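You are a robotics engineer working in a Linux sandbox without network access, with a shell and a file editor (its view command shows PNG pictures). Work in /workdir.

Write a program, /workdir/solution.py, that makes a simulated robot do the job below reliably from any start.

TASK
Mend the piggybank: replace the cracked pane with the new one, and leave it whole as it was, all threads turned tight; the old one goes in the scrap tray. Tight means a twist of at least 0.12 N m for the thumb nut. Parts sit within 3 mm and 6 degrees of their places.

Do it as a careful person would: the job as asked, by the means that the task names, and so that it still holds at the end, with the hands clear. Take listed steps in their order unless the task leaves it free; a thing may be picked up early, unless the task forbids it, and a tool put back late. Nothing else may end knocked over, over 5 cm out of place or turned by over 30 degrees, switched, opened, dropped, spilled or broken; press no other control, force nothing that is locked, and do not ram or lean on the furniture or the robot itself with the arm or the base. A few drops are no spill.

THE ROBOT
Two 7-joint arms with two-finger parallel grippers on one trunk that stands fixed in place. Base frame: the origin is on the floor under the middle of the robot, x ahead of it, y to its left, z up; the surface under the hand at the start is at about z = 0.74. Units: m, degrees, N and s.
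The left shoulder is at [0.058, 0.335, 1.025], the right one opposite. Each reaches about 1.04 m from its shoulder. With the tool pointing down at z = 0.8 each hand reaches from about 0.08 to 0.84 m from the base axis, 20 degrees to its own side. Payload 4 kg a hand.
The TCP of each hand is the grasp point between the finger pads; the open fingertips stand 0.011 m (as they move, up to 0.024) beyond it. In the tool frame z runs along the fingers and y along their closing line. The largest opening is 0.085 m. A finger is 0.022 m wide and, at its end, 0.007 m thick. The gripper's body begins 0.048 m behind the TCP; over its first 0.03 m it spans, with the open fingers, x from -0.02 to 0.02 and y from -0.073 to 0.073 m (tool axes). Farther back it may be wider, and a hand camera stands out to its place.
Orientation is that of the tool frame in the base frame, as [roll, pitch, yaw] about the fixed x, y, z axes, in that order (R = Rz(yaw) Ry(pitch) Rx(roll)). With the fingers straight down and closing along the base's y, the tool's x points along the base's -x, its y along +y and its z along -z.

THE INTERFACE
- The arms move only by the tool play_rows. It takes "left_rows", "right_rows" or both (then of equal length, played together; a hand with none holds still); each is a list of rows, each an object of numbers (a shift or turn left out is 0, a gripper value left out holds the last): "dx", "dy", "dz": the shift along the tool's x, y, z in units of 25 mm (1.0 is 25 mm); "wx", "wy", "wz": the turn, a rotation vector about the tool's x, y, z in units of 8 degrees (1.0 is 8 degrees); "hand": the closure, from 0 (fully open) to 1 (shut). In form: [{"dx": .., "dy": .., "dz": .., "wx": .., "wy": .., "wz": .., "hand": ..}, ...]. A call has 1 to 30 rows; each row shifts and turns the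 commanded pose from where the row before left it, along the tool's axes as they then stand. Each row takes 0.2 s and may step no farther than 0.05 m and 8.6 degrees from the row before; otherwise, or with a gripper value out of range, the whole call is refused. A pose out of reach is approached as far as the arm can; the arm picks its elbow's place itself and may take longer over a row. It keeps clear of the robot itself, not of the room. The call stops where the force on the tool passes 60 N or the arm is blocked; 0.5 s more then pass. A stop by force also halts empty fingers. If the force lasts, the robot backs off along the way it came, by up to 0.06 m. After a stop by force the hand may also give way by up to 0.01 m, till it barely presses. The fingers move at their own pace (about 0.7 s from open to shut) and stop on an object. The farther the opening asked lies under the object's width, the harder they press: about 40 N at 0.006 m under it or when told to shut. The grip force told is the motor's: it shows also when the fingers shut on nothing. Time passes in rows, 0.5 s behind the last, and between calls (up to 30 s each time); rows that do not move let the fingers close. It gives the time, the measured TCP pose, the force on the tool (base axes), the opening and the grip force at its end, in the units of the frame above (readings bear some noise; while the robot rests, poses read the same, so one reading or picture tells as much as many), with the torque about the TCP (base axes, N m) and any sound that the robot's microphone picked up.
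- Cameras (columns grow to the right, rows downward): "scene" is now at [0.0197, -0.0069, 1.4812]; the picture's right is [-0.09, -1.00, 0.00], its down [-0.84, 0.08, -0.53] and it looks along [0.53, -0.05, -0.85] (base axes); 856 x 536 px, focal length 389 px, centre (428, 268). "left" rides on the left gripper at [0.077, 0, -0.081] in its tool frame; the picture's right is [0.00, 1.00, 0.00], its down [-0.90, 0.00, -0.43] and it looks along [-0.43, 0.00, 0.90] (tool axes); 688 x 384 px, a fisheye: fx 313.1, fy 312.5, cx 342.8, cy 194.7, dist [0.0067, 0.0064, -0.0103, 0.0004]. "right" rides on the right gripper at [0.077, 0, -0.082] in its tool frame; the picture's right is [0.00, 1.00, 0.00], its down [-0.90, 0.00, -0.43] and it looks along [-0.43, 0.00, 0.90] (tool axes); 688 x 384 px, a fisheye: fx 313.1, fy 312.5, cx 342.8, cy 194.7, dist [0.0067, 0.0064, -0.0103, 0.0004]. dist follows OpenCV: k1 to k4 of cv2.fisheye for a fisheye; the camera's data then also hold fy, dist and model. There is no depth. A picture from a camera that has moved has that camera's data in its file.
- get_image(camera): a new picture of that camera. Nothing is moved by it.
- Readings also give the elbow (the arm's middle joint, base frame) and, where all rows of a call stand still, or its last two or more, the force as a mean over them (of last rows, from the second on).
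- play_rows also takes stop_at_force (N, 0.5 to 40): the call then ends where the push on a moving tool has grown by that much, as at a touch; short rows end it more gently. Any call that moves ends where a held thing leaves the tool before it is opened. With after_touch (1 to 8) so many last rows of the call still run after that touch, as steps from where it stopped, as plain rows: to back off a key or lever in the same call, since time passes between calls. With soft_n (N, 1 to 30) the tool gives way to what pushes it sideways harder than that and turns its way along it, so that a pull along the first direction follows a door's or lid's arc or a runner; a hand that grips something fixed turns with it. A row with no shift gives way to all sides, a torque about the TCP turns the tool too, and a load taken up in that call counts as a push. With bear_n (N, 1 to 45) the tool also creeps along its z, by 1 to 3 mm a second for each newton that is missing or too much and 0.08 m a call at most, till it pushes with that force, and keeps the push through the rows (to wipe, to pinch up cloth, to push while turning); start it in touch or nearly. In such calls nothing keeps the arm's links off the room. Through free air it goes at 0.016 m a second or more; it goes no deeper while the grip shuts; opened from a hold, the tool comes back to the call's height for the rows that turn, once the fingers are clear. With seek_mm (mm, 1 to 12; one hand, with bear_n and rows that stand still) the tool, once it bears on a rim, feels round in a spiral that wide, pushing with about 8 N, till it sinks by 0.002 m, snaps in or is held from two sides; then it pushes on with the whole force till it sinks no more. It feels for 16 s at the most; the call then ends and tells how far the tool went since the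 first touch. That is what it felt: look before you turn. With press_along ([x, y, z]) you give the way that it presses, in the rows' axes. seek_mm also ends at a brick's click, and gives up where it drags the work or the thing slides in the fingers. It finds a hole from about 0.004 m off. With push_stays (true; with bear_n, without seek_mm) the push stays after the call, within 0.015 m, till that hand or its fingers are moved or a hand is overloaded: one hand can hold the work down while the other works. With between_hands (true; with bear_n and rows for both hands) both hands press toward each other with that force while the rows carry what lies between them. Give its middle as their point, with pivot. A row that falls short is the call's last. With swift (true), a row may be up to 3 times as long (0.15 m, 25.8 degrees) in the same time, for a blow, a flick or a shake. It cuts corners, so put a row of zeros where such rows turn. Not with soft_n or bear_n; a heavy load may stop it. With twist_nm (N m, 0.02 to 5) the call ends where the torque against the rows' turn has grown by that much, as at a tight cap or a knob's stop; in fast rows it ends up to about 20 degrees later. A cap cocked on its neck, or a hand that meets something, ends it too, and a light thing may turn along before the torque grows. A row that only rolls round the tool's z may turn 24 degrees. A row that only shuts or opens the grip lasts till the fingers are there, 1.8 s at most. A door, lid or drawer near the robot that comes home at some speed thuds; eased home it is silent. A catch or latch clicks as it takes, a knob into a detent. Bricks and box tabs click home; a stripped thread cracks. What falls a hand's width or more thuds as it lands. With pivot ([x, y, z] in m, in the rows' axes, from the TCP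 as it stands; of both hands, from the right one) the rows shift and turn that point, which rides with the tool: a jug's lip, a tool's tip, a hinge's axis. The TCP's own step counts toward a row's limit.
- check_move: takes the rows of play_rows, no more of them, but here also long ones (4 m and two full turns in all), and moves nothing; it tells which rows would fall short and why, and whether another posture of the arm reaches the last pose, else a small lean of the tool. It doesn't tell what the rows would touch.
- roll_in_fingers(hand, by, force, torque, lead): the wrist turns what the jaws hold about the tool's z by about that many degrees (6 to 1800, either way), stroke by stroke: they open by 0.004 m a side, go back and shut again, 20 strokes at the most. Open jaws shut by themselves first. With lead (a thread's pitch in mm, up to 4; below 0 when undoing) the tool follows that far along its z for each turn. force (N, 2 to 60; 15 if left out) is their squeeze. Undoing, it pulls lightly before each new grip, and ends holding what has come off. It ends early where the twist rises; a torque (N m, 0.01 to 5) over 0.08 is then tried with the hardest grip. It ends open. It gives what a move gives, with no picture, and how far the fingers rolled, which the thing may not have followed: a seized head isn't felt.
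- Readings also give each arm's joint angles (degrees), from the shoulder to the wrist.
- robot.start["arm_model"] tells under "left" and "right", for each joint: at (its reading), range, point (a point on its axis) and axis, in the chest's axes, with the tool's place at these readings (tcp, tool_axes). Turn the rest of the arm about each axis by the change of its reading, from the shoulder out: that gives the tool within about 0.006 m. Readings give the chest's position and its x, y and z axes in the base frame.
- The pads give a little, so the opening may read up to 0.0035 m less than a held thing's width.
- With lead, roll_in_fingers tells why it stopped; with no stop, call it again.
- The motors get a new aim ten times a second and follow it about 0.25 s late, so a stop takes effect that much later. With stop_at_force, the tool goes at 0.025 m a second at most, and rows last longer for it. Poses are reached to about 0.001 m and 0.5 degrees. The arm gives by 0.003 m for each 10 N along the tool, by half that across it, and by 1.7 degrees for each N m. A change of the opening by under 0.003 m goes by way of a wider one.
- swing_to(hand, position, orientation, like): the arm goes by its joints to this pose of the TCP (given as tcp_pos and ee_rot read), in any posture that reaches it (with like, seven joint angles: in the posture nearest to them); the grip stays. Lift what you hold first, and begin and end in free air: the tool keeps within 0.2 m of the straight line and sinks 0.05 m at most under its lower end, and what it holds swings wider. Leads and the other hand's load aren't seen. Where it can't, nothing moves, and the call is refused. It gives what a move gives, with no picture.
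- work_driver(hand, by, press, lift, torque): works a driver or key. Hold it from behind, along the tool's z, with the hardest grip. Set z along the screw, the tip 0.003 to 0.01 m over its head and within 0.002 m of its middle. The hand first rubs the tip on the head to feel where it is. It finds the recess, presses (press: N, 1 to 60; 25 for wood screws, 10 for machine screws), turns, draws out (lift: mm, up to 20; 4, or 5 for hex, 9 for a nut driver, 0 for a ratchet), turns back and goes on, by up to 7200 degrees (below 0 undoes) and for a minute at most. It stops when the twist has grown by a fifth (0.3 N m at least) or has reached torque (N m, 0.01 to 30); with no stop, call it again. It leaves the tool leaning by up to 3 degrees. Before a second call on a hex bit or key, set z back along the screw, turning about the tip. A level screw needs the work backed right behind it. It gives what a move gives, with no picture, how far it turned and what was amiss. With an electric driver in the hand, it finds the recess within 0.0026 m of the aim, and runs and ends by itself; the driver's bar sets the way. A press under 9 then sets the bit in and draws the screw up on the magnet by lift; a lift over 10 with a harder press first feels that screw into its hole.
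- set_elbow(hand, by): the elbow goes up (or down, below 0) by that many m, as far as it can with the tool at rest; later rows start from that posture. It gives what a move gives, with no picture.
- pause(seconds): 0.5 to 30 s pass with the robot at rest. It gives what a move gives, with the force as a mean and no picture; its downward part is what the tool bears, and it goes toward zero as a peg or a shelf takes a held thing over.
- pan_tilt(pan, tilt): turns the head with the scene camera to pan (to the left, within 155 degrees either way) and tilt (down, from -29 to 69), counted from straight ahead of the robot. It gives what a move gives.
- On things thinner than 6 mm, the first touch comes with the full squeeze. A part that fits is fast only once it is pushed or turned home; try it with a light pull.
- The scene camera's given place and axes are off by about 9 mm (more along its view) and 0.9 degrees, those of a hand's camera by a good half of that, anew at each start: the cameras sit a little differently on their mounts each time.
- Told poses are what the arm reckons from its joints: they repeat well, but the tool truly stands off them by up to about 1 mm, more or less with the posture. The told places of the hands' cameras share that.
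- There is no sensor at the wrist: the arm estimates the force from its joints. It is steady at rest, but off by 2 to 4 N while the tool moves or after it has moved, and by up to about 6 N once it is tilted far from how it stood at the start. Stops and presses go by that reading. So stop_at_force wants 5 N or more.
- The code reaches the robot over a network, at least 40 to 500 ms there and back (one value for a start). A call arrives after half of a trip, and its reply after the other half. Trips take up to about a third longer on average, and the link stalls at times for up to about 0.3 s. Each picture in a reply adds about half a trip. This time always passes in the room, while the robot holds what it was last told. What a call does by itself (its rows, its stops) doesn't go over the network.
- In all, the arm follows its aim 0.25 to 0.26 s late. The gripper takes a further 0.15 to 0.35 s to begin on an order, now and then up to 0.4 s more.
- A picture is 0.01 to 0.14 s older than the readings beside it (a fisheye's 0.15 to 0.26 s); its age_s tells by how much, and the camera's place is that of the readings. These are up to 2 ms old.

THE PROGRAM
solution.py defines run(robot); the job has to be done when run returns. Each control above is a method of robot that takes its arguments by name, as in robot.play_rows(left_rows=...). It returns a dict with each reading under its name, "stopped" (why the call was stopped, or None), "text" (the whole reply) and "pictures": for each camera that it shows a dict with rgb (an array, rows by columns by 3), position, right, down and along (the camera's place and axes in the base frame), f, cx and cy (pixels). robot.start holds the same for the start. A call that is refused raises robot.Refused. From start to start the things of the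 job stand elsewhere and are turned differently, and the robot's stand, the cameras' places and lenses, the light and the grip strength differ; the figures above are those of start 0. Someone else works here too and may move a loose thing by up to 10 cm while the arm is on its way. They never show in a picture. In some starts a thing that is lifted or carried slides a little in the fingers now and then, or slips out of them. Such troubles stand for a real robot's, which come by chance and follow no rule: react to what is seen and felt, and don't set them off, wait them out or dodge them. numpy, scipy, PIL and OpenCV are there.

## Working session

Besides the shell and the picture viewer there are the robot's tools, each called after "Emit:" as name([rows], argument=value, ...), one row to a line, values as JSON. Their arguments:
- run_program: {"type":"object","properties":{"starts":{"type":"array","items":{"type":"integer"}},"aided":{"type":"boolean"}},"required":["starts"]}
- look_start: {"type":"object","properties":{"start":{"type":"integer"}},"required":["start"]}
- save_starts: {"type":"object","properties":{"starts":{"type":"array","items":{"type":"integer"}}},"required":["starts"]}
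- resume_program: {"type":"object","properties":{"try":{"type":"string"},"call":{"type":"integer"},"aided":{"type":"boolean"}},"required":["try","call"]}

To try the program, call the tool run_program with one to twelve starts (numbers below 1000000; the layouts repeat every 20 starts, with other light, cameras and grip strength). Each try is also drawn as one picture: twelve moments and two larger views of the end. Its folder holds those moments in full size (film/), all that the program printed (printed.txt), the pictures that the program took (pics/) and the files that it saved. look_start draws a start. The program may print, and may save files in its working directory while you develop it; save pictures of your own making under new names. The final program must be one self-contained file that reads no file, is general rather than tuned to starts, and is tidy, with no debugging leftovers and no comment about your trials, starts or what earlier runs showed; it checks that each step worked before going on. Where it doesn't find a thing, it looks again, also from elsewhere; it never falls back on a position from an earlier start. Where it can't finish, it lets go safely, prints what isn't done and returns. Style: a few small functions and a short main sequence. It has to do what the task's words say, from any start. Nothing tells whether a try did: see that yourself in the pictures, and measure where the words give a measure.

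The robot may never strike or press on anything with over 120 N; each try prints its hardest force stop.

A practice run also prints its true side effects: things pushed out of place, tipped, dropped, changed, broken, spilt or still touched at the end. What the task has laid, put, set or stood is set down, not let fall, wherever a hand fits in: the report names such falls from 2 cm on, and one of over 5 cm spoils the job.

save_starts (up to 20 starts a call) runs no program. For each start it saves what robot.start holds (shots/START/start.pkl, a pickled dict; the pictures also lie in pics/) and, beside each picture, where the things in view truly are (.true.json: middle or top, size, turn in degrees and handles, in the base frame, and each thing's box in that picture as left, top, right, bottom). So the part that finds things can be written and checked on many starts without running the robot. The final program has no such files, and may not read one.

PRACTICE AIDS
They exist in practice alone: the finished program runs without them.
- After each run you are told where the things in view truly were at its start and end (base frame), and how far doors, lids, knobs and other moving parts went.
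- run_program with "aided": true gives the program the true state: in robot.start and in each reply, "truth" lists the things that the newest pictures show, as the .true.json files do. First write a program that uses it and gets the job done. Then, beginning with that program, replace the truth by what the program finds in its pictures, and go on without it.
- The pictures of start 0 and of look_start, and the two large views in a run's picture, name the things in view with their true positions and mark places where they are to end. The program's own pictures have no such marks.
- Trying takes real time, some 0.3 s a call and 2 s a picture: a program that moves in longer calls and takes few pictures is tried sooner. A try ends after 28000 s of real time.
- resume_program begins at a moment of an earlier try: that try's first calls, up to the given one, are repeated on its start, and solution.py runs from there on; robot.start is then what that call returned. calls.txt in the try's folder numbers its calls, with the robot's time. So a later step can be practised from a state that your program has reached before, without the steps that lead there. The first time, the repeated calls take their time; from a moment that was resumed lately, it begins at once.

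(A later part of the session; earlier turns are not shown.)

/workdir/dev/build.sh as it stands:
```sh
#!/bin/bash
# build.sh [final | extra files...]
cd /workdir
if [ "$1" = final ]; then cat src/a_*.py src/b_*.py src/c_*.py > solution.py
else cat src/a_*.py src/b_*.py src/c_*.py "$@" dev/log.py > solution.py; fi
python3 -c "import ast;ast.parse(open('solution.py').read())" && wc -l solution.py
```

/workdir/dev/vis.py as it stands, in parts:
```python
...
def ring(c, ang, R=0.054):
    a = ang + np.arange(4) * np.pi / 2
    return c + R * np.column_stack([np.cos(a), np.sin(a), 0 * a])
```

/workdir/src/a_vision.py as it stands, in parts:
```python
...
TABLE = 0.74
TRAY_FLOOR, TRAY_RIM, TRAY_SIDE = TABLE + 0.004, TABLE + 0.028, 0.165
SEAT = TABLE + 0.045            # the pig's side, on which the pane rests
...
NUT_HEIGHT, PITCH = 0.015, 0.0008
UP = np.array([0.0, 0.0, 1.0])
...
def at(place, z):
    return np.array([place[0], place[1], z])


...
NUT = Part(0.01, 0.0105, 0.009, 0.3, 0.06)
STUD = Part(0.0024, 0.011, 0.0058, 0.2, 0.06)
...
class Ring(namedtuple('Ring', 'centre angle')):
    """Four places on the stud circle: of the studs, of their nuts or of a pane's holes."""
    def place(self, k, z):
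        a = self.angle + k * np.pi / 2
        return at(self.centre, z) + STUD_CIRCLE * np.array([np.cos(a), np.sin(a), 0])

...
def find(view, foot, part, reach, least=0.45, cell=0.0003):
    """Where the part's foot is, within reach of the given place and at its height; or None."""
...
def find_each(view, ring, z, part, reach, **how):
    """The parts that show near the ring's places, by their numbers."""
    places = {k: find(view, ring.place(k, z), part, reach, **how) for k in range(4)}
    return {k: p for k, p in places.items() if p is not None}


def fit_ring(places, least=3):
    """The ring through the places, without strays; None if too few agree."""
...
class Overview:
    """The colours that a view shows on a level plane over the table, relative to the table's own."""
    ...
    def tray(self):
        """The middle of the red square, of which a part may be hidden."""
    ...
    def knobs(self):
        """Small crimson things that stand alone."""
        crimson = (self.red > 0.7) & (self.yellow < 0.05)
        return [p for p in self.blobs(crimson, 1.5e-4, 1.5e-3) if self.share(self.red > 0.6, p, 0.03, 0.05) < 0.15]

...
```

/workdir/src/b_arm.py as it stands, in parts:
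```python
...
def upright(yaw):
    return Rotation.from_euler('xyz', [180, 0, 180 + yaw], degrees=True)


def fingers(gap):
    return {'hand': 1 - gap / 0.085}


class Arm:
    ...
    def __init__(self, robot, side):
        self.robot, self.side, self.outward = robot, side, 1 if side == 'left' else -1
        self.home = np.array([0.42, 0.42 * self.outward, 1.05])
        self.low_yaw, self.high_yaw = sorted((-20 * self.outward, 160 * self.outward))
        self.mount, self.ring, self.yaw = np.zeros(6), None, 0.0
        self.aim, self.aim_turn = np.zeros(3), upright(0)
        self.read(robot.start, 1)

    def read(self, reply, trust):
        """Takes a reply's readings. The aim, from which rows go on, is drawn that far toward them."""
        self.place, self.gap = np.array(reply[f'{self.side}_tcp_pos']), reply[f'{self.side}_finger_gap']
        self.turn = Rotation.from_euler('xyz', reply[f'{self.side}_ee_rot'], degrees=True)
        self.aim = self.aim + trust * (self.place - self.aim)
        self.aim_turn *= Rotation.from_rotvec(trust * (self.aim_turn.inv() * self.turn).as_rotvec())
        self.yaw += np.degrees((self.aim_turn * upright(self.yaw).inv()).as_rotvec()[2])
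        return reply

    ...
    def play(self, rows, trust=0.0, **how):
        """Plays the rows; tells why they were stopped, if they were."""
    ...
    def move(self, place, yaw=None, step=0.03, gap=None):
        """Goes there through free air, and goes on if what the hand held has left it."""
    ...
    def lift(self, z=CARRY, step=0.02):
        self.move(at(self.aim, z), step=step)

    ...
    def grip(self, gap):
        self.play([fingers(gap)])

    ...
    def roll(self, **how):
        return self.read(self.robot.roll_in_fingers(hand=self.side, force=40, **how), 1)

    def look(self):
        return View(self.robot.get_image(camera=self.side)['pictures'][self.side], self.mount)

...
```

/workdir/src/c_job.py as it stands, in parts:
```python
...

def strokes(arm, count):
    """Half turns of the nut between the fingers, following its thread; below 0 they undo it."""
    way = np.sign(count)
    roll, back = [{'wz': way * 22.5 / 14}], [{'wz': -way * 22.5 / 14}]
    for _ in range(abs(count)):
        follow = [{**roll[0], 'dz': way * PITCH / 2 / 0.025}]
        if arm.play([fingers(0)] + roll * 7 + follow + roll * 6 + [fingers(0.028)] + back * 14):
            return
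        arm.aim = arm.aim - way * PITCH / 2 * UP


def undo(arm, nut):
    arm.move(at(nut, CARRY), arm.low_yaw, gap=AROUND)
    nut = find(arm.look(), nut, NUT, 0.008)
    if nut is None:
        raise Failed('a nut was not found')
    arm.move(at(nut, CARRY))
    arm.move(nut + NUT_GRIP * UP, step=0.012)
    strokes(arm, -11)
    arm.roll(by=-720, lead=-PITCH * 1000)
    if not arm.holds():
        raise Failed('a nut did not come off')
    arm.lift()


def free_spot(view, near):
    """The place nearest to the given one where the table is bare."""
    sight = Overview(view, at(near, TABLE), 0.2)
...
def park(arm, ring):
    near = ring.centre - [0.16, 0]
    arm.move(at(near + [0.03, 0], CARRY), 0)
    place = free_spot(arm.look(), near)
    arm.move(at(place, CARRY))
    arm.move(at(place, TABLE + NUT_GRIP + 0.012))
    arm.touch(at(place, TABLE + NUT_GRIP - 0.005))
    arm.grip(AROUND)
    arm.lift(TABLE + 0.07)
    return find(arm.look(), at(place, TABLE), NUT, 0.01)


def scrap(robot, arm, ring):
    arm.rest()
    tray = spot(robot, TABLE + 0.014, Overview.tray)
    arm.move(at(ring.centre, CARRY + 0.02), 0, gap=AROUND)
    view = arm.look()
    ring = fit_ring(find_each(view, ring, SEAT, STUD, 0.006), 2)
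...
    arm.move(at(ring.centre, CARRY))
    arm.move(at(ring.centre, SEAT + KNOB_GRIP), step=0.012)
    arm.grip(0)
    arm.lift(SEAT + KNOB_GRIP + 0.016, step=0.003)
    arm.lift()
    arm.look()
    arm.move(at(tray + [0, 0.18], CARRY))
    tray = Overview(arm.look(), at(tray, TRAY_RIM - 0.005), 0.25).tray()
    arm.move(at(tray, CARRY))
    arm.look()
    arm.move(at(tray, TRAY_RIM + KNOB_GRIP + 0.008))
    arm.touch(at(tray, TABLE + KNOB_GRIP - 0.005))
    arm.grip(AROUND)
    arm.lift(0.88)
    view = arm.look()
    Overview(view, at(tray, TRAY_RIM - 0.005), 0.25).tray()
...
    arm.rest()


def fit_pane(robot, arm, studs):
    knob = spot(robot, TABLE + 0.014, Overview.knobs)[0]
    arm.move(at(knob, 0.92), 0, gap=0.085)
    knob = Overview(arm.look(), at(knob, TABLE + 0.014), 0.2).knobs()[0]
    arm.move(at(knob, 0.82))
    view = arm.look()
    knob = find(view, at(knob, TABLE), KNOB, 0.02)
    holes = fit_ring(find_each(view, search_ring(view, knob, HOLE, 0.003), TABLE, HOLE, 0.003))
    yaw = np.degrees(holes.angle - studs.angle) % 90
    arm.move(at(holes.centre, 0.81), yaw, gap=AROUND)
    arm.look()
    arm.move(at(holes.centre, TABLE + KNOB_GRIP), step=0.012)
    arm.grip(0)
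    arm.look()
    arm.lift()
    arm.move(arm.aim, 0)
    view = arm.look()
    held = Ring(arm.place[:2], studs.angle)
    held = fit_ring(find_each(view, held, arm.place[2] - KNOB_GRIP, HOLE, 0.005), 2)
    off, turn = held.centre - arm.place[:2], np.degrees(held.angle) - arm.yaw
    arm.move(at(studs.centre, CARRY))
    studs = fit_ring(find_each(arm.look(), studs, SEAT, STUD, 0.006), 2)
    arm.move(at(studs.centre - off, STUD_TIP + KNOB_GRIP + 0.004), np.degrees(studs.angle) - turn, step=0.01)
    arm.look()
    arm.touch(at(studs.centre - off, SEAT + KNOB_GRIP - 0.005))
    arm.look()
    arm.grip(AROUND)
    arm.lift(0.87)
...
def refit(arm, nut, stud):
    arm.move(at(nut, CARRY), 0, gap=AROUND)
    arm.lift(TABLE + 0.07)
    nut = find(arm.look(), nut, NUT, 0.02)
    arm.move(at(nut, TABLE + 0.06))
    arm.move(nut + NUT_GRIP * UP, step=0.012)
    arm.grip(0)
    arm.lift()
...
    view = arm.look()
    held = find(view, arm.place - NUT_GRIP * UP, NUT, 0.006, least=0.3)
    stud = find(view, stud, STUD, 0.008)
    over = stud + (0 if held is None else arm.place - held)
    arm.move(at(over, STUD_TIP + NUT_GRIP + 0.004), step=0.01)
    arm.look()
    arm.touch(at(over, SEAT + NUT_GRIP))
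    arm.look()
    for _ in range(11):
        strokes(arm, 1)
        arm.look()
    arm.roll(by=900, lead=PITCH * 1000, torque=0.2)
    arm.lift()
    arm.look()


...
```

```bash
cd /workdir && cut -c1-250 runs/003_start0/printed.txt | head -40; grep -n "roll" runs/003_start0/solution.py
```

```text
above t 3.9 cmd [0.38, -0.05, 0.78] pos [0.3803, -0.05, 0.7798] [180.0, 0.1, 180.0] F [-0.54, -0.68, -1.47] Tz -0.02 gap 0.0851 0.0 j7 91.8 stop None
touch 0.085 t 8.2 cmd [0.3807, -0.0494, 0.7508] pos [0.3807, -0.0494, 0.7508] [180.0, 0.0, 180.0] F [-0.6, -0.4, -1.0] Tz 0.0 gap 0.0851 0.5 j7 88.6 stop stopped in row 18 (right hand): the force on the tool changed by as much as was asked; the comma
   | right joints allow a turn about the tool's z of: [360.0, -100.0]
   | stopped in row 18 (right hand): the force on the tool changed by as much as was asked; the commanded pose now lies on the row's line, as far along as the tool got
up t 9.0 cmd [0.3807, -0.0494, 0.7708] pos [0.38, -0.05, 0.7714] [179.9, 0.1, 180.0] F [1.2, -0.5, -2.7] Tz -0.11 gap 0.0851 0.1 j7 90.4 stop None
above t 11.2 cmd [0.38, -0.05, 0.78] pos [0.3798, -0.0506, 0.78] [180.0, 0.1, 180.0] F [-1.14, -2.06, -1.09] Tz 0.02 gap 0.0403 0.1 j7 91.2 stop None
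touch 0.04 t 14.3 cmd [0.3799, -0.0505, 0.7625] pos [0.3799, -0.0505, 0.7625] [180.0, 0.0, 180.0] F [0.3, -2.1, -1.4] Tz 0.14 gap 0.0403 0.2 j7 89.6 stop stopped in row 12 (right hand): the force on the tool changed by as much as was asked; the comma
   | right joints allow a turn about the tool's z of: [360.0, -100.0]
   | stopped in row 12 (right hand): the force on the tool changed by as much as was asked; the commanded pose now lies on the row's line, as far along as the tool got
up t 15.1 cmd [0.3799, -0.0505, 0.7825] pos [0.3796, -0.0509, 0.7824] [179.9, 0.2, -180.0] F [-0.7, -2.0, -2.7] Tz 0.04 gap 0.0403 0.0 j7 91.4 stop None
above t 17.0 cmd [0.38, -0.05, 0.78] pos [0.38, -0.0502, 0.7799] [180.0, 0.1, -180.0] F [0.01, -1.58, -1.58] Tz 0.11 gap 0.0285 0.2 j7 91.3 stop None
touch 0.028 t 20.0 cmd [0.3796, -0.05, 0.7638] pos [0.3796, -0.05, 0.7638] [-180.0, 0.0, 180.0] F [-1.7, -1.4, -1.4] Tz 0.12 gap 0.0285 0.1 j7 89.9 stop stopped in row 12 (right hand): the force on the tool changed by as much as was asked; the comman
   | right joints allow a turn about the tool's z of: [360.0, -100.0]
   | stopped in row 12 (right hand): the force on the tool changed by as much as was asked; the commanded pose now lies on the row's line, as far along as the tool got
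up t 20.8 cmd [0.3796, -0.05, 0.7838] pos [0.3804, -0.0498, 0.7846] [179.9, 0.2, -180.0] F [0.1, -1.2, -0.9] Tz -0.08 gap 0.0285 0.0 j7 91.8 stop None
above t 22.7 cmd [0.38, -0.05, 0.78] pos [0.38, -0.0499, 0.7796] [180.0, 0.0, 180.0] F [0.44, -1.86, -0.28] Tz -0.03 gap 0.0203 0.0 j7 91.5 stop None
touch 0.02 t 25.6 cmd [0.3802, -0.0501, 0.764] pos [0.3802, -0.0501, 0.764] [180.0, 0.0, 180.0] F [-2.4, -1.2, -1.2] Tz 0.03 gap 0.0203 0.0 j7 90.1 stop stopped in row 11 (right hand): the force on the tool changed by as much as was asked; the comman
   | right joints allow a turn about the tool's z of: [360.0, -100.0]
   | stopped in row 11 (right hand): the force on the tool changed by as much as was asked; the commanded pose now lies on the row's line, as far along as the tool got
up t 26.4 cmd [0.3802, -0.0501, 0.784] pos [0.3808, -0.0504, 0.7843] [179.9, 0.1, 180.0] F [-1.4, -1.1, -1.8] Tz 0.03 gap 0.0203 0.0 j7 92.0 stop None
above t 28.4 cmd [0.38, -0.05, 0.78] pos [0.3799, -0.0499, 0.7799] [180.0, 0.0, 180.0] F [0.04, -1.65, -1.96] Tz 0.07 gap 0.0 30.4 j7 91.6 stop None
touch 0.0 t 31.3 cmd [0.3804, -0.05, 0.7639] pos [0.3804, -0.05, 0.7639] [180.0, 0.0, 180.0] F [-1.0, 0.2, -1.0] Tz 0.09 gap 0.0 29.5 j7 90.3 stop stopped in row 12 (right hand): the force on the tool changed by as much as was asked; the commanded po
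   | right joints allow a turn about the tool's z of: [360.0, -100.0]
   | stopped in row 12 (right hand): the force on the tool changed by as much as was asked; the commanded pose now lies on the row's line, as far along as the tool got
up t 32.1 cmd [0.3804, -0.05, 0.7839] pos [0.3799, -0.0498, 0.7845] [180.0, 0.1, 180.0] F [0.0, -1.3, -1.4] Tz 0.03 gap 0.0 29.6 j7 92.1 stop None
R t 36.2 cmd [0.512, -0.038, 0.84] pos [0.5121, -0.0373, 0.8399] [-180.0, -0.2, -179.9] F [-1.5, 0.3, -2.0] Tz 0.0 gap 0.0339 0.1 j7 114.1 stop None
R t 37.0 cmd [0.512, -0.038, 0.815] pos [0.5118, -0.0372, 0.8156] [180.0, 0.0, -180.0] F [-1.7, 0.1, -2.9] Tz 0.01 gap 0.0339 0.0 j7 112.8 stop None
gripped t 38.2 cmd [0.512, -0.038, 0.815] pos [0.5116, -0.0377, 0.8155] [-179.9, 0.0, -180.0] F [-0.85, -2.01, -2.09] Tz 0.05 gap 0.02 30.9 j7 112.7 stop None
    truth thumb nut [([0.588, -0.038, 0.796], -90.0, 0), ([0.588, 0.038, 0.796], -90.0, 0), ([0.512, 0.038, 0.796], -90.0, 0), ([0.512, -0.038, 0.796], -90.0, 0)]
roll t 75.7 cmd [0.5116, -0.0379, 0.8162] pos [0.5116, -0.0379, 0.8162] [-179.8, 0.0, 179.7] F [-0.92, -1.74, -1.75] Tz -0.06 gap 0.0307 0.0 j7 115.5 stop None
   | fingers rolled: -360.0
   | strokes: 3
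    truth thumb nut [([0.588, -0.038, 0.796], -90.0, 0), ([0.588, 0.038, 0.796], -90.0, 0), ([0.512, 0.038, 0.796], -90.0, 0), ([0.512, -0.038, 0.797], -91.0, 0)]
roll t 114.1 cmd [0.5113, -0.0382, 0.8172] pos [0.5113, -0.0382, 0.8172] [-179.8, 0.2, 179.7] F [-2.28, -0.21, -0.91] Tz 0.1 gap 0.0307 0.1 j7 116.9 stop None
   | fingers rolled: -360.0
   | strokes: 3
    truth thumb nut [([0.588, -0.038, 0.796], -90.0, 0), ([0.588, 0.038, 0.796], -90.0, 0), ([0.512, 0.038, 0.796], -90.0, 0), ([0.512, -0.038, 0.798], -91.0, 0)]
roll t 152.4 cmd [0.5107, -0.0388, 0.818] pos [0.5107, -0.0388, 0.818] [179.8, 0.2, 179.6] F [-0.72, -0.34, -1.25] Tz 0.05 gap 0.0307 0.0 j7 117.8 stop None
   | fingers rolled: -360.0
   | strokes: 3
58:    def roll(s, **kw):
59:        s.take(s.robot.roll_in_fingers(hand=s.side, **kw))
92:        A.roll(by=-360, force=40, lead=-1.0); A.show('roll', True)
```

```bash
cd /workdir && python3 - <<'EOF'
s=open('src/b_arm.py').read()
s=s.replace("sorted((-20 * self.outward, 160 * self.outward))","sorted((-10 * self.outward, 230 * self.outward))")
s=s.replace("""        self.yaw += np.degrees((self.aim_turn * upright(self.yaw).inv()).as_rotvec()[2])
""","""        rough = self.outward * (125 - reply[f'{self.side}_joint angles'][6])
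        self.yaw = rough + (self.aim_turn * upright(rough).inv()).as_rotvec(degrees=True)[2]
""")
s=s.replace("self.mount, self.ring, self.yaw = np.zeros(6), None, 0.0","self.mount, self.ring = np.zeros(6), None")
open('src/b_arm.py','w').write(s)
s=open('src/c_job.py').read()
a=s.index('def strokes(');b=s.index('def undo(')
s=s[:a]+s[b:]
s=s.replace("""    strokes(arm, -11)
    arm.roll(by=-720, lead=-PITCH * 1000)
""","""    for _ in range(2):
        if arm.roll(by=-1800, lead=-PITCH * 1000)['stopped']:
            break
""")
s=s.replace("""    for _ in range(11):
        strokes(arm, 1)
        arm.look()
    arm.roll(by=900, lead=PITCH * 1000, torque=0.2)
""","""    if stud[0] < arm.ring.centre[0]:
        arm.play([{}] * 3 + [{'wz': 1.5}] * 20, trust=1, bear_n=4)
        arm.look()
        arm.grip(0.028)
        arm.play([{'wz': -1.5}] * 20)
        arm.look()
    for by in (600, 1800, 720):
        stopped = arm.roll(by=by, lead=PITCH * 1000, torque=0.2)['stopped']
        arm.look()
        if stopped:
            break
""")
open('src/c_job.py','w').write(s)
EOF
dev/build.sh
```

```text
610 solution.py
```

Emit:
run_program(starts=[0,4,19,18], aided=true)

```text
start 0: the program ran to its end; ended at 182 s after 35 calls; force stops 0; side effects: none; picture: runs/008_start0/film.png
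truly, at the start (base frame, m): new pane middle [0.576, 0.256, 0.752], turned 116.0 degrees; thumb nut middle [0.588, -0.038, 0.796], turned -90.0 degrees; thumb nut middle [0.588, 0.038, 0.796], turned -90.0 degrees; thumb nut middle [0.512, 0.038, 0.796], turned -90.0 degrees; thumb nut middle [0.512, -0.038, 0.796], turned -90.0 degrees; cracked pane middle [0.55, 0.0, 0.797], turned -90.0 degrees; pig scrap top [0.409, -0.257, 0.744], turned -111.0 degrees; scrap tray middle [0.409, -0.257, 0.754], turned -111.0 degrees; piggy bank middle [0.552, 0.015, 0.773], turned -90.0 degrees
truly, at the end (base frame, m): new pane middle [0.576, 0.256, 0.752], turned 116.0 degrees; thumb nut middle [0.588, -0.038, 0.796], turned -90.0 degrees; thumb nut middle [0.587, 0.038, 0.796], turned -90.0 degrees; thumb nut middle [0.511, 0.037, 0.796], turned -90.0 degrees; thumb nut middle [0.511, -0.039, 0.8], turned 11.0 degrees; cracked pane middle [0.549, -0.001, 0.797], turned -90.0 degrees; pig scrap top [0.409, -0.257, 0.744], turned -111.0 degrees; piggy bank middle [0.551, 0.014, 0.773], turned -90.0 degrees; scrap tray middle [0.409, -0.257, 0.754], turned -111.0 degrees; leaflet middle [0.88, -0.063, 0.873], turned -99.0 degrees
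EXC Failed('a nut did not come off')

start 4: the program ran to its end; ended at 206 s after 37 calls; force stops 0; side effects: none; picture: runs/008_start4/film.png
truly, at the start (base frame, m): new pane middle [0.628, 0.351, 0.752], turned -2.0 degrees; thumb nut middle [0.638, 0.062, 0.796], turned -90.0 degrees; thumb nut middle [0.638, 0.138, 0.796], turned -90.0 degrees; thumb nut middle [0.562, 0.138, 0.796], turned -90.0 degrees; thumb nut middle [0.562, 0.062, 0.796], turned -90.0 degrees; cracked pane middle [0.6, 0.1, 0.797], turned -90.0 degrees; pig scrap top [0.619, -0.166, 0.744], turned -60.0 degrees; piggy bank middle [0.602, 0.115, 0.773], turned -90.0 degrees; scrap tray middle [0.619, -0.166, 0.754], turned -60.0 degrees
truly, at the end (base frame, m): new pane middle [0.628, 0.351, 0.752], turned -2.0 degrees; thumb nut middle [0.637, 0.062, 0.796], turned -90.0 degrees; thumb nut middle [0.638, 0.138, 0.796], turned -90.0 degrees; thumb nut middle [0.561, 0.139, 0.796], turned -90.0 degrees; thumb nut middle [0.561, 0.062, 0.8], turned 92.0 degrees; cracked pane middle [0.599, 0.1, 0.797], turned -90.0 degrees; pig scrap top [0.619, -0.166, 0.744], turned -60.0 degrees; piggy bank middle [0.601, 0.115, 0.773], turned -90.0 degrees; scrap tray middle [0.619, -0.166, 0.754], turned -60.0 degrees; leaflet middle [0.923, 0.094, 0.873], turned -103.0 degrees
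EXC Failed('a nut did not come off')

start 19: the program ran to its end; ended at 181 s after 34 calls; force stops 0; side effects: none; picture: runs/008_start19/film.png
truly, at the start (base frame, m): new pane middle [0.565, 0.176, 0.752], turned -69.0 degrees; thumb nut middle [0.588, -0.088, 0.796], turned -90.0 degrees; thumb nut middle [0.588, -0.012, 0.796], turned -90.0 degrees; thumb nut middle [0.512, -0.012, 0.796], turned -90.0 degrees; thumb nut middle [0.512, -0.088, 0.796], turned -90.0 degrees; cracked pane middle [0.55, -0.05, 0.797], turned -90.0 degrees; pig scrap top [0.481, -0.354, 0.744], turned -116.0 degrees; scrap tray middle [0.481, -0.354, 0.754], turned -116.0 degrees; piggy bank middle [0.552, -0.035, 0.773], turned -90.0 degrees
truly, at the end (base frame, m): new pane middle [0.565, 0.176, 0.752], turned -69.0 degrees; thumb nut middle [0.587, -0.089, 0.796], turned -90.0 degrees; thumb nut middle [0.587, -0.013, 0.796], turned -90.0 degrees; thumb nut middle [0.511, -0.013, 0.796], turned -90.0 degrees; thumb nut middle [0.511, -0.089, 0.8], turned 14.0 degrees; cracked pane middle [0.549, -0.051, 0.797], turned -90.0 degrees; pig scrap top [0.481, -0.354, 0.744], turned -116.0 degrees; piggy bank middle [0.551, -0.037, 0.773], turned -90.0 degrees; scrap tray middle [0.481, -0.354, 0.754], turned -116.0 degrees; leaflet middle [0.885, -0.078, 0.873], turned -93.0 degrees; half moon block middle [0.625, 0.69, 0.769], turned -81.0 degrees
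EXC Failed('a nut did not come off')

start 18: the program ran to its end; ended at 189 s after 35 calls; force stops 0; side effects: none; picture: runs/008_start18/film.png
truly, at the start (base frame, m): new pane middle [0.561, 0.219, 0.752], turned -104.0 degrees; thumb nut middle [0.688, -0.088, 0.796], turned -90.0 degrees; thumb nut middle [0.688, -0.012, 0.796], turned -90.0 degrees; thumb nut middle [0.612, -0.012, 0.796], turned -90.0 degrees; thumb nut middle [0.612, -0.088, 0.796], turned -90.0 degrees; cracked pane middle [0.65, -0.05, 0.797], turned -90.0 degrees; pig scrap top [0.549, -0.378, 0.744], turned -115.0 degrees; piggy bank middle [0.652, -0.035, 0.773], turned -90.0 degrees; scrap tray middle [0.549, -0.378, 0.754], turned -115.0 degrees
truly, at the end (base frame, m): new pane middle [0.561, 0.219, 0.752], turned -104.0 degrees; thumb nut middle [0.688, -0.088, 0.796], turned -90.0 degrees; thumb nut middle [0.687, -0.012, 0.796], turned -90.0 degrees; thumb nut middle [0.611, -0.013, 0.796], turned -90.0 degrees; thumb nut middle [0.611, -0.089, 0.8], turned -7.0 degrees; cracked pane middle [0.649, -0.05, 0.797], turned -90.0 degrees; pig scrap top [0.549, -0.378, 0.744], turned -115.0 degrees; piggy bank middle [0.651, -0.036, 0.773], turned -90.0 degrees; scrap tray middle [0.549, -0.378, 0.754], turned -115.0 degrees; leaflet middle [0.947, -0.056, 0.873], turned -71.0 degrees
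EXC Failed('a nut did not come off')
```

```bash
cd /workdir; for s in 0 4; do sed -n '/^#31/,$p' runs/008_start$s/log.txt | grep -v '^       T' | cut -c1-360 | head -14; done
```

```text
#31 undo.look PIC 012 right
    > find [0.5110 -0.0380 0.7890] NUT 0.0080 => [0.5101 -0.0375 0.7890] score 0.84
#32 undo.move   t=46.8 r [0.51, -0.0373, 0.8495] [180.0, -0.1, -50.0] F [-0.9, 0.5, -2.4] Tz 0.05 gap 0.0365 0.0 j7 -101.5 
#33 undo.move   t=48.2 r [0.5098, -0.0376, 0.8166] [180.0, -0.1, -50.0] F [0.7, -1.9, -1.2] Tz -0.04 gap 0.0365 0.1 j7 -103.7 
#34 undo.roll roll_in_fingers {'force': 40, 'by': -1800, 'lead': -0.8} t=110.7 r [0.511, -0.0378, 0.8187] [-180.0, 0.0, -130.3] F [-0.55, -1.47, -2.04] Tz 0.05 gap 0.0307 0.1 j7 158.0 
       | fingers rolled: -820.0
       | strokes: 5
#35 undo.roll roll_in_fingers {'force': 40, 'by': -1800, 'lead': -0.8} t=181.8 r [0.5106, -0.0394, 0.8212] [-179.5, 0.1, -130.8] F [-0.49, -1.28, -0.66] Tz 0.0 gap 0.0307 0.0 j7 160.5 
       | fingers rolled: -720.0
       | strokes: 5
Traceback (most recent call last):
  File "solution.py", line 608, in run
    _run(_Robot(robot))
    ~~~~^^^^^^^^^^^^^^^
#31 hand_for.rest.move   t=63.5 r [0.4196, -0.4207, 1.049] [179.9, 0.1, -179.9] F [0.7, 1.7, -1.5] Tz -0.19 gap 0.0852 0.1 j7 130.5 
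#32 undo.move   t=67.5 l [0.5618, 0.0631, 0.8492] [180.0, -0.2, 170.2] F [-0.4, 1.2, -0.1] Tz -0.09 gap 0.0364 0.1 j7 121.7 
#33 undo.look PIC 012 left
    > find [0.5619 0.0631 0.7890] NUT 0.0080 => [0.5617 0.0628 0.7890] score 0.79
#34 undo.move   t=68.9 l [0.5617, 0.0631, 0.8491] [180.0, -0.1, 170.2] F [-0.5, 1.0, 0.1] Tz 0.0 gap 0.0364 0.2 j7 121.6 
#35 undo.move   t=70.4 l [0.5615, 0.063, 0.8163] [180.0, -0.1, 170.2] F [-0.2, 0.8, 0.2] Tz -0.13 gap 0.0364 0.1 j7 120.2 
#36 undo.roll roll_in_fingers {'force': 40, 'by': -1800, 'lead': -0.8} t=134.9 l [0.5613, 0.0623, 0.8191] [179.8, 0.2, 119.7] F [-0.89, 0.52, -0.23] Tz -0.05 gap 0.0296 0.1 j7 -136.1 
       | fingers rolled: -850.0
       | strokes: 5
#37 undo.roll roll_in_fingers {'force': 40, 'by': -1800, 'lead': -0.8} t=206.2 l [0.56, 0.0629, 0.8216] [179.3, 0.6, 159.1] F [-0.22, 0.05, 0.11] Tz -0.1 gap 0.0288 0.1 j7 -164.3 
       | fingers rolled: -760.0
       | strokes: 5
Traceback (most recent call last):
  File "solution.py", line 608, in run
```

```bash
cd /workdir && python3 - <<'EOF'
s=open('src/b_arm.py').read()
s=s.replace("sorted((-10 * self.outward, 230 * self.outward))","sorted((-15 * self.outward, 165 * self.outward))")
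open('src/b_arm.py','w').write(s)
s=open('src/c_job.py').read()
s=s.replace("def undo(",'''def strokes(arm, count):
    """Half turns of the nut between the fingers, following its thread; below 0 they undo it."""
    way = np.sign(count)
    roll, back = [{'wz': way * 22.5 / 14}], [{'wz': -way * 22.5 / 14}]
    follow = [{**roll[0], 'dz': way * PITCH / 2 / 0.025}]
    for _ in range(abs(count)):
        if arm.play([fingers(0)] + roll * 7 + follow + roll * 6 + [fingers(0.028)] + back * 14):
            return
        arm.aim = arm.aim - way * PITCH / 2 * UP


def undo(''')
s=s.replace("""    for _ in range(2):
        if arm.roll(by=-1800""","""    strokes(arm, -11)
    for _ in range(2):
        if arm.roll(by=-1800""")
a=s.index("    if stud[0] < arm.ring.centre[0]:");b=s.index("    arm.lift()\n    arm.look()\n\n\ndef run")
s=s[:a]+"""    if stud[0] < arm.ring.centre[0]:
        arm.play([{}] * 3 + [{'wz': 1.5}] * 15, trust=1, bear_n=4)
        arm.look()
        arm.grip(0.028)
        arm.play([{'wz': -1.5}] * 15)
    else:
        strokes(arm, 1)
    for n in (1, 2, 7):
        arm.look()
        strokes(arm, n)
    arm.look()
    for _ in range(3):
        stopped = arm.roll(by=720, lead=PITCH * 1000, torque=0.2)['stopped']
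        arm.look()
        if stopped:
            break
"""+s[b:]
s=s.replace("    off, turn = held.centre","    held = held or Ring(arm.place[:2], studs.angle)\n    off, turn = held.centre")
s=s.replace("    ring = fit_ring(find_each(view, ring, SEAT, STUD, 0.006), 2)\n","    ring = fit_ring(find_each(view, ring, SEAT, STUD, 0.006), 2) or ring\n")
s=s.replace("STUD, 0.006), 2)\n    arm.move(at(studs.centre - off","STUD, 0.006), 2) or studs\n    arm.move(at(studs.centre - off")
s=s.replace("    tray = Overview(arm.look(), at(tray, TRAY_RIM - 0.005), 0.25).tray()\n","    seen = Overview(arm.look(), at(tray, TRAY_RIM - 0.005), 0.25).tray()\n    tray = tray if seen is None else seen\n")
s=s.replace("    stud = find(view, stud, STUD, 0.008)\n","    seen = find(view, stud, STUD, 0.008)\n    stud = stud if seen is None else seen\n")
s=s.replace("    return find(arm.look(), at(place, TABLE), NUT, 0.01)","    find(arm.look(), at(place, TABLE), NUT, 0.01)\n    return at(place, TABLE)")
s=s.replace("    knob = Overview(arm.look(), at(knob, TABLE + 0.014), 0.2).knobs()[0]\n    arm.move(at(knob, 0.82))\n","    knob = Overview(arm.look(), at(knob, TABLE + 0.014), 0.2).knobs()[0]\n    arm.move(at(knob, 0.82))\n    knob = Overview(arm.look(), at(knob, TABLE + 0.014), 0.2).knobs()[0]\n    arm.move(at(knob, 0.82))\n")
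open('src/c_job.py','w').write(s)
EOF
dev/build.sh; sed -n '/^def strokes/,/^def run/p' src/c_job.py
```

```text
633 solution.py
def strokes(arm, count):
    """Half turns of the nut between the fingers, following its thread; below 0 they undo it."""
    way = np.sign(count)
    roll, back = [{'wz': way * 22.5 / 14}], [{'wz': -way * 22.5 / 14}]
    follow = [{**roll[0], 'dz': way * PITCH / 2 / 0.025}]
    for _ in range(abs(count)):
        if arm.play([fingers(0)] + roll * 7 + follow + roll * 6 + [fingers(0.028)] + back * 14):
            return
        arm.aim = arm.aim - way * PITCH / 2 * UP


def undo(arm, nut):
    arm.move(at(nut, CARRY), arm.low_yaw, gap=AROUND)
    nut = find(arm.look(), nut, NUT, 0.008)
    if nut is None:
        raise Failed('a nut was not found')
    arm.move(at(nut, CARRY))
    arm.move(nut + NUT_GRIP * UP, step=0.012)
    strokes(arm, -11)
    for _ in range(2):
        if arm.roll(by=-1800, lead=-PITCH * 1000)['stopped']:
            break
    if not arm.holds():
        raise Failed('a nut did not come off')
    arm.lift()


def free_spot(view, near):
    """The place nearest to the given one where the table is bare."""
    sight = Overview(view, at(near, TABLE), 0.2)
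    bare = sight.table
    for knob in sight.knobs():
        bare = bare & (np.linalg.norm(sight.places - knob, axis=-1) > 0.075)
    room = cv2.distanceTransform(np.uint8(bare), cv2.DIST_L2, 5) * sight.cell
    places = sight.places[room > 0.03]
    return places[np.linalg.norm(places - near, axis=-1).argmin()]


def park(arm, ring):
    near = ring.centre - [0.16, 0]
    arm.move(at(near + [0.03, 0], CARRY), 0)
    place = free_spot(arm.look(), near)
    arm.move(at(place, CARRY))
    arm.move(at(place, TABLE + NUT_GRIP + 0.012))
    arm.touch(at(place, TABLE + NUT_GRIP - 0.005))
    arm.grip(AROUND)
    arm.lift(TABLE + 0.07)
    find(arm.look(), at(place, TABLE), NUT, 0.01)
    return at(place, TABLE)


def scrap(robot, arm, ring):
    arm.rest()
    tray = spot(robot, TABLE + 0.014, Overview.tray)
    arm.move(at(ring.centre, CARRY + 0.02), 0, gap=AROUND)
    view = arm.look()
    ring = fit_ring(find_each(view, ring, SEAT, STUD, 0.006), 2) or ring
    find(view, at(ring.centre, SEAT), KNOB, 0.006)
    arm.move(at(ring.centre, CARRY))
    arm.move(at(ring.centre, SEAT + KNOB_GRIP), step=0.012)
    arm.grip(0)
    arm.lift(SEAT + KNOB_GRIP + 0.016, step=0.003)
    arm.lift()
    arm.look()
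    arm.move(at(tray + [0, 0.18], CARRY))
    seen = Overview(arm.look(), at(tray, TRAY_RIM - 0.005), 0.25).tray()
    tray = tray if seen is None else seen
    arm.move(at(tray, CARRY))
    arm.look()
    arm.move(at(tray, TRAY_RIM + KNOB_GRIP + 0.008))
    arm.touch(at(tray, TABLE + KNOB_GRIP - 0.005))
    arm.grip(AROUND)
    arm.lift(0.88)
    view = arm.look()
    Overview(view, at(tray, TRAY_RIM - 0.005), 0.25).tray()
    find(view, at(tray, TRAY_FLOOR), KNOB, 0.02)
    arm.rest()


def fit_pane(robot, arm, studs):
    knob = spot(robot, TABLE + 0.014, Overview.knobs)[0]
    arm.move(at(knob, 0.92), 0, gap=0.085)
    knob = Overview(arm.look(), at(knob, TABLE + 0.014), 0.2).knobs()[0]
    arm.move(at(knob, 0.82))
    knob = Overview(arm.look(), at(knob, TABLE + 0.014), 0.2).knobs()[0]
    arm.move(at(knob, 0.82))
    view = arm.look()
    knob = find(view, at(knob, TABLE), KNOB, 0.02)
    holes = fit_ring(find_each(view, search_ring(view, knob, HOLE, 0.003), TABLE, HOLE, 0.003))
    yaw = np.degrees(holes.angle - studs.angle) % 90
    arm.move(at(holes.centre, 0.81), yaw, gap=AROUND)
    arm.look()
    arm.move(at(holes.centre, TABLE + KNOB_GRIP), step=0.012)
    arm.grip(0)
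    arm.look()
    arm.lift()
    arm.move(arm.aim, 0)
    view = arm.look()
    held = Ring(arm.place[:2], studs.angle)
    held = fit_ring(find_each(view, held, arm.place[2] - KNOB_GRIP, HOLE, 0.005), 2)
    held = held or Ring(arm.place[:2], studs.angle)
    off, turn = held.centre - arm.place[:2], np.degrees(held.angle) - arm.yaw
    arm.move(at(studs.centre, CARRY))
    studs = fit_ring(find_each(arm.look(), studs, SEAT, STUD, 0.006), 2) or studs
    arm.move(at(studs.centre - off, STUD_TIP + KNOB_GRIP + 0.004), np.degrees(studs.angle) - turn, step=0.01)
    arm.look()
    arm.touch(at(studs.centre - off, SEAT + KNOB_GRIP - 0.005))
    arm.look()
    arm.grip(AROUND)
    arm.lift(0.87)
    view = arm.look()
    find(view, at(studs.centre, SEAT), KNOB, 0.01)
    find_each(view, studs, SEAT, STUD, 0.006)
    arm.rest()


def refit(arm, nut, stud):
    arm.move(at(nut, CARRY), 0, gap=AROUND)
    arm.lift(TABLE + 0.07)
    nut = find(arm.look(), nut, NUT, 0.02)
    arm.move(at(nut, TABLE + 0.06))
    arm.move(nut + NUT_GRIP * UP, step=0.012)
    arm.grip(0)
    arm.lift()
    arm.move(at(stud, CARRY), arm.high_yaw)
    view = arm.look()
    held = find(view, arm.place - NUT_GRIP * UP, NUT, 0.006, least=0.3)
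    seen = find(view, stud, STUD, 0.008)
    stud = stud if seen is None else seen
    over = stud + (0 if held is None else arm.place - held)
    arm.move(at(over, STUD_TIP + NUT_GRIP + 0.004), step=0.01)
    arm.look()
    arm.touch(at(over, SEAT + NUT_GRIP))
    arm.look()
    if stud[0] < arm.ring.centre[0]:
        arm.play([{}] * 3 + [{'wz': 1.5}] * 15, trust=1, bear_n=4)
        arm.look()
        arm.grip(0.028)
        arm.play([{'wz': -1.5}] * 15)
    else:
        strokes(arm, 1)
    for n in (1, 2, 7):
        arm.look()
        strokes(arm, n)
    arm.look()
    for _ in range(3):
        stopped = arm.roll(by=720, lead=PITCH * 1000, torque=0.2)['stopped']
        arm.look()
        if stopped:
            break
    arm.lift()
    arm.look()


def run(robot):
```

Emit:
run_program(starts=[0,4,19,7], aided=true)

```text
start 0: the program ran to its end; ended at 1096 s after 326 calls; force stops 0; side effects: none; picture: runs/009_start0/film.png
truly, at the start (base frame, m): new pane middle [0.576, 0.256, 0.752], turned 116.0 degrees; thumb nut middle [0.588, -0.038, 0.796], turned -90.0 degrees; thumb nut middle [0.588, 0.038, 0.796], turned -90.0 degrees; thumb nut middle [0.512, 0.038, 0.796], turned -90.0 degrees; thumb nut middle [0.512, -0.038, 0.796], turned -90.0 degrees; cracked pane middle [0.55, 0.0, 0.797], turned -90.0 degrees; pig scrap top [0.409, -0.257, 0.744], turned -111.0 degrees; scrap tray middle [0.409, -0.257, 0.754], turned -111.0 degrees; piggy bank middle [0.552, 0.015, 0.773], turned -90.0 degrees
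truly, at the end (base frame, m): new pane middle [0.549, 0.002, 0.797], turned 89.0 degrees; thumb nut middle [0.511, -0.037, 0.796], turned -118.0 degrees; thumb nut middle [0.587, -0.037, 0.796], turned 100.0 degrees; thumb nut middle [0.511, 0.04, 0.796], turned -106.0 degrees; thumb nut middle [0.587, 0.04, 0.796], turned 25.0 degrees; cracked pane middle [0.409, -0.258, 0.756], turned -89.0 degrees; pig scrap top [0.409, -0.257, 0.744], turned -111.0 degrees; scrap tray middle [0.409, -0.257, 0.754], turned -111.0 degrees

start 4: the program ran to its end; ended at 1183 s after 325 calls; force stops 0; side effects: none; picture: runs/009_start4/film.png
truly, at the start (base frame, m): new pane middle [0.628, 0.351, 0.752], turned -2.0 degrees; thumb nut middle [0.638, 0.062, 0.796], turned -90.0 degrees; thumb nut middle [0.638, 0.138, 0.796], turned -90.0 degrees; thumb nut middle [0.562, 0.138, 0.796], turned -90.0 degrees; thumb nut middle [0.562, 0.062, 0.796], turned -90.0 degrees; cracked pane middle [0.6, 0.1, 0.797], turned -90.0 degrees; pig scrap top [0.619, -0.166, 0.744], turned -60.0 degrees; piggy bank middle [0.602, 0.115, 0.773], turned -90.0 degrees; scrap tray middle [0.619, -0.166, 0.754], turned -60.0 degrees
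truly, at the end (base frame, m): new pane middle [0.599, 0.1, 0.797], turned -90.0 degrees; thumb nut middle [0.561, 0.063, 0.796], turned -106.0 degrees; thumb nut middle [0.638, 0.063, 0.796], turned -107.0 degrees; thumb nut middle [0.562, 0.14, 0.796], turned -116.0 degrees; thumb nut middle [0.638, 0.139, 0.796], turned -112.0 degrees; cracked pane middle [0.618, -0.17, 0.756], turned -90.0 degrees; pig scrap top [0.619, -0.166, 0.744], turned -60.0 degrees; scrap tray middle [0.619, -0.166, 0.754], turned -60.0 degrees

start 19: the program ran to its end; ended at 977 s after 313 calls; force stops 0; side effects: none; picture: runs/009_start19/film.png
truly, at the start (base frame, m): new pane middle [0.565, 0.176, 0.752], turned -69.0 degrees; thumb nut middle [0.588, -0.088, 0.796], turned -90.0 degrees; thumb nut middle [0.588, -0.012, 0.796], turned -90.0 degrees; thumb nut middle [0.512, -0.012, 0.796], turned -90.0 degrees; thumb nut middle [0.512, -0.088, 0.796], turned -90.0 degrees; cracked pane middle [0.55, -0.05, 0.797], turned -90.0 degrees; pig scrap top [0.481, -0.354, 0.744], turned -116.0 degrees; scrap tray middle [0.481, -0.354, 0.754], turned -116.0 degrees; piggy bank middle [0.552, -0.035, 0.773], turned -90.0 degrees
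truly, at the end (base frame, m): new pane middle [0.55, -0.051, 0.797], turned -90.0 degrees; thumb nut middle [0.512, -0.088, 0.796], turned -123.0 degrees; thumb nut middle [0.588, -0.089, 0.796], turned -126.0 degrees; thumb nut middle [0.367, 0.02, 0.747], turned 96.0 degrees; thumb nut middle [0.588, -0.012, 0.796], turned -124.0 degrees; cracked pane middle [0.483, -0.356, 0.756], turned -90.0 degrees; pig scrap top [0.481, -0.354, 0.744], turned -116.0 degrees; scrap tray middle [0.481, -0.354, 0.754], turned -116.0 degrees; half moon block middle [0.625, 0.69, 0.769], turned -81.0 degrees

start 7: the program ran to its end; ended at 1241 s after 323 calls; force stops 0; side effects: none; picture: runs/009_start7/film.png
truly, at the start (base frame, m): new pane middle [0.621, 0.326, 0.752], turned -133.0 degrees; thumb nut middle [0.638, -0.088, 0.796], turned -90.0 degrees; thumb nut middle [0.638, -0.012, 0.796], turned -90.0 degrees; thumb nut middle [0.562, -0.012, 0.796], turned -90.0 degrees; thumb nut middle [0.562, -0.088, 0.796], turned -90.0 degrees; cracked pane middle [0.6, -0.05, 0.797], turned -90.0 degrees; pig scrap top [0.465, -0.368, 0.744], turned -114.0 degrees; piggy bank middle [0.602, -0.035, 0.773], turned -90.0 degrees; scrap tray middle [0.465, -0.368, 0.754], turned -114.0 degrees
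truly, at the end (base frame, m): new pane middle [0.602, -0.05, 0.797], turned -179.0 degrees; thumb nut middle [0.563, -0.088, 0.796], turned 59.0 degrees; thumb nut middle [0.64, -0.087, 0.796], turned 59.0 degrees; thumb nut middle [0.562, -0.012, 0.796], turned -121.0 degrees; thumb nut middle [0.382, -0.043, 0.749], turned -176.0 degrees; cracked pane middle [0.463, -0.369, 0.756], turned -89.0 degrees; pig scrap top [0.465, -0.368, 0.744], turned -114.0 degrees; scrap tray middle [0.465, -0.368, 0.754], turned -114.0 degrees
```

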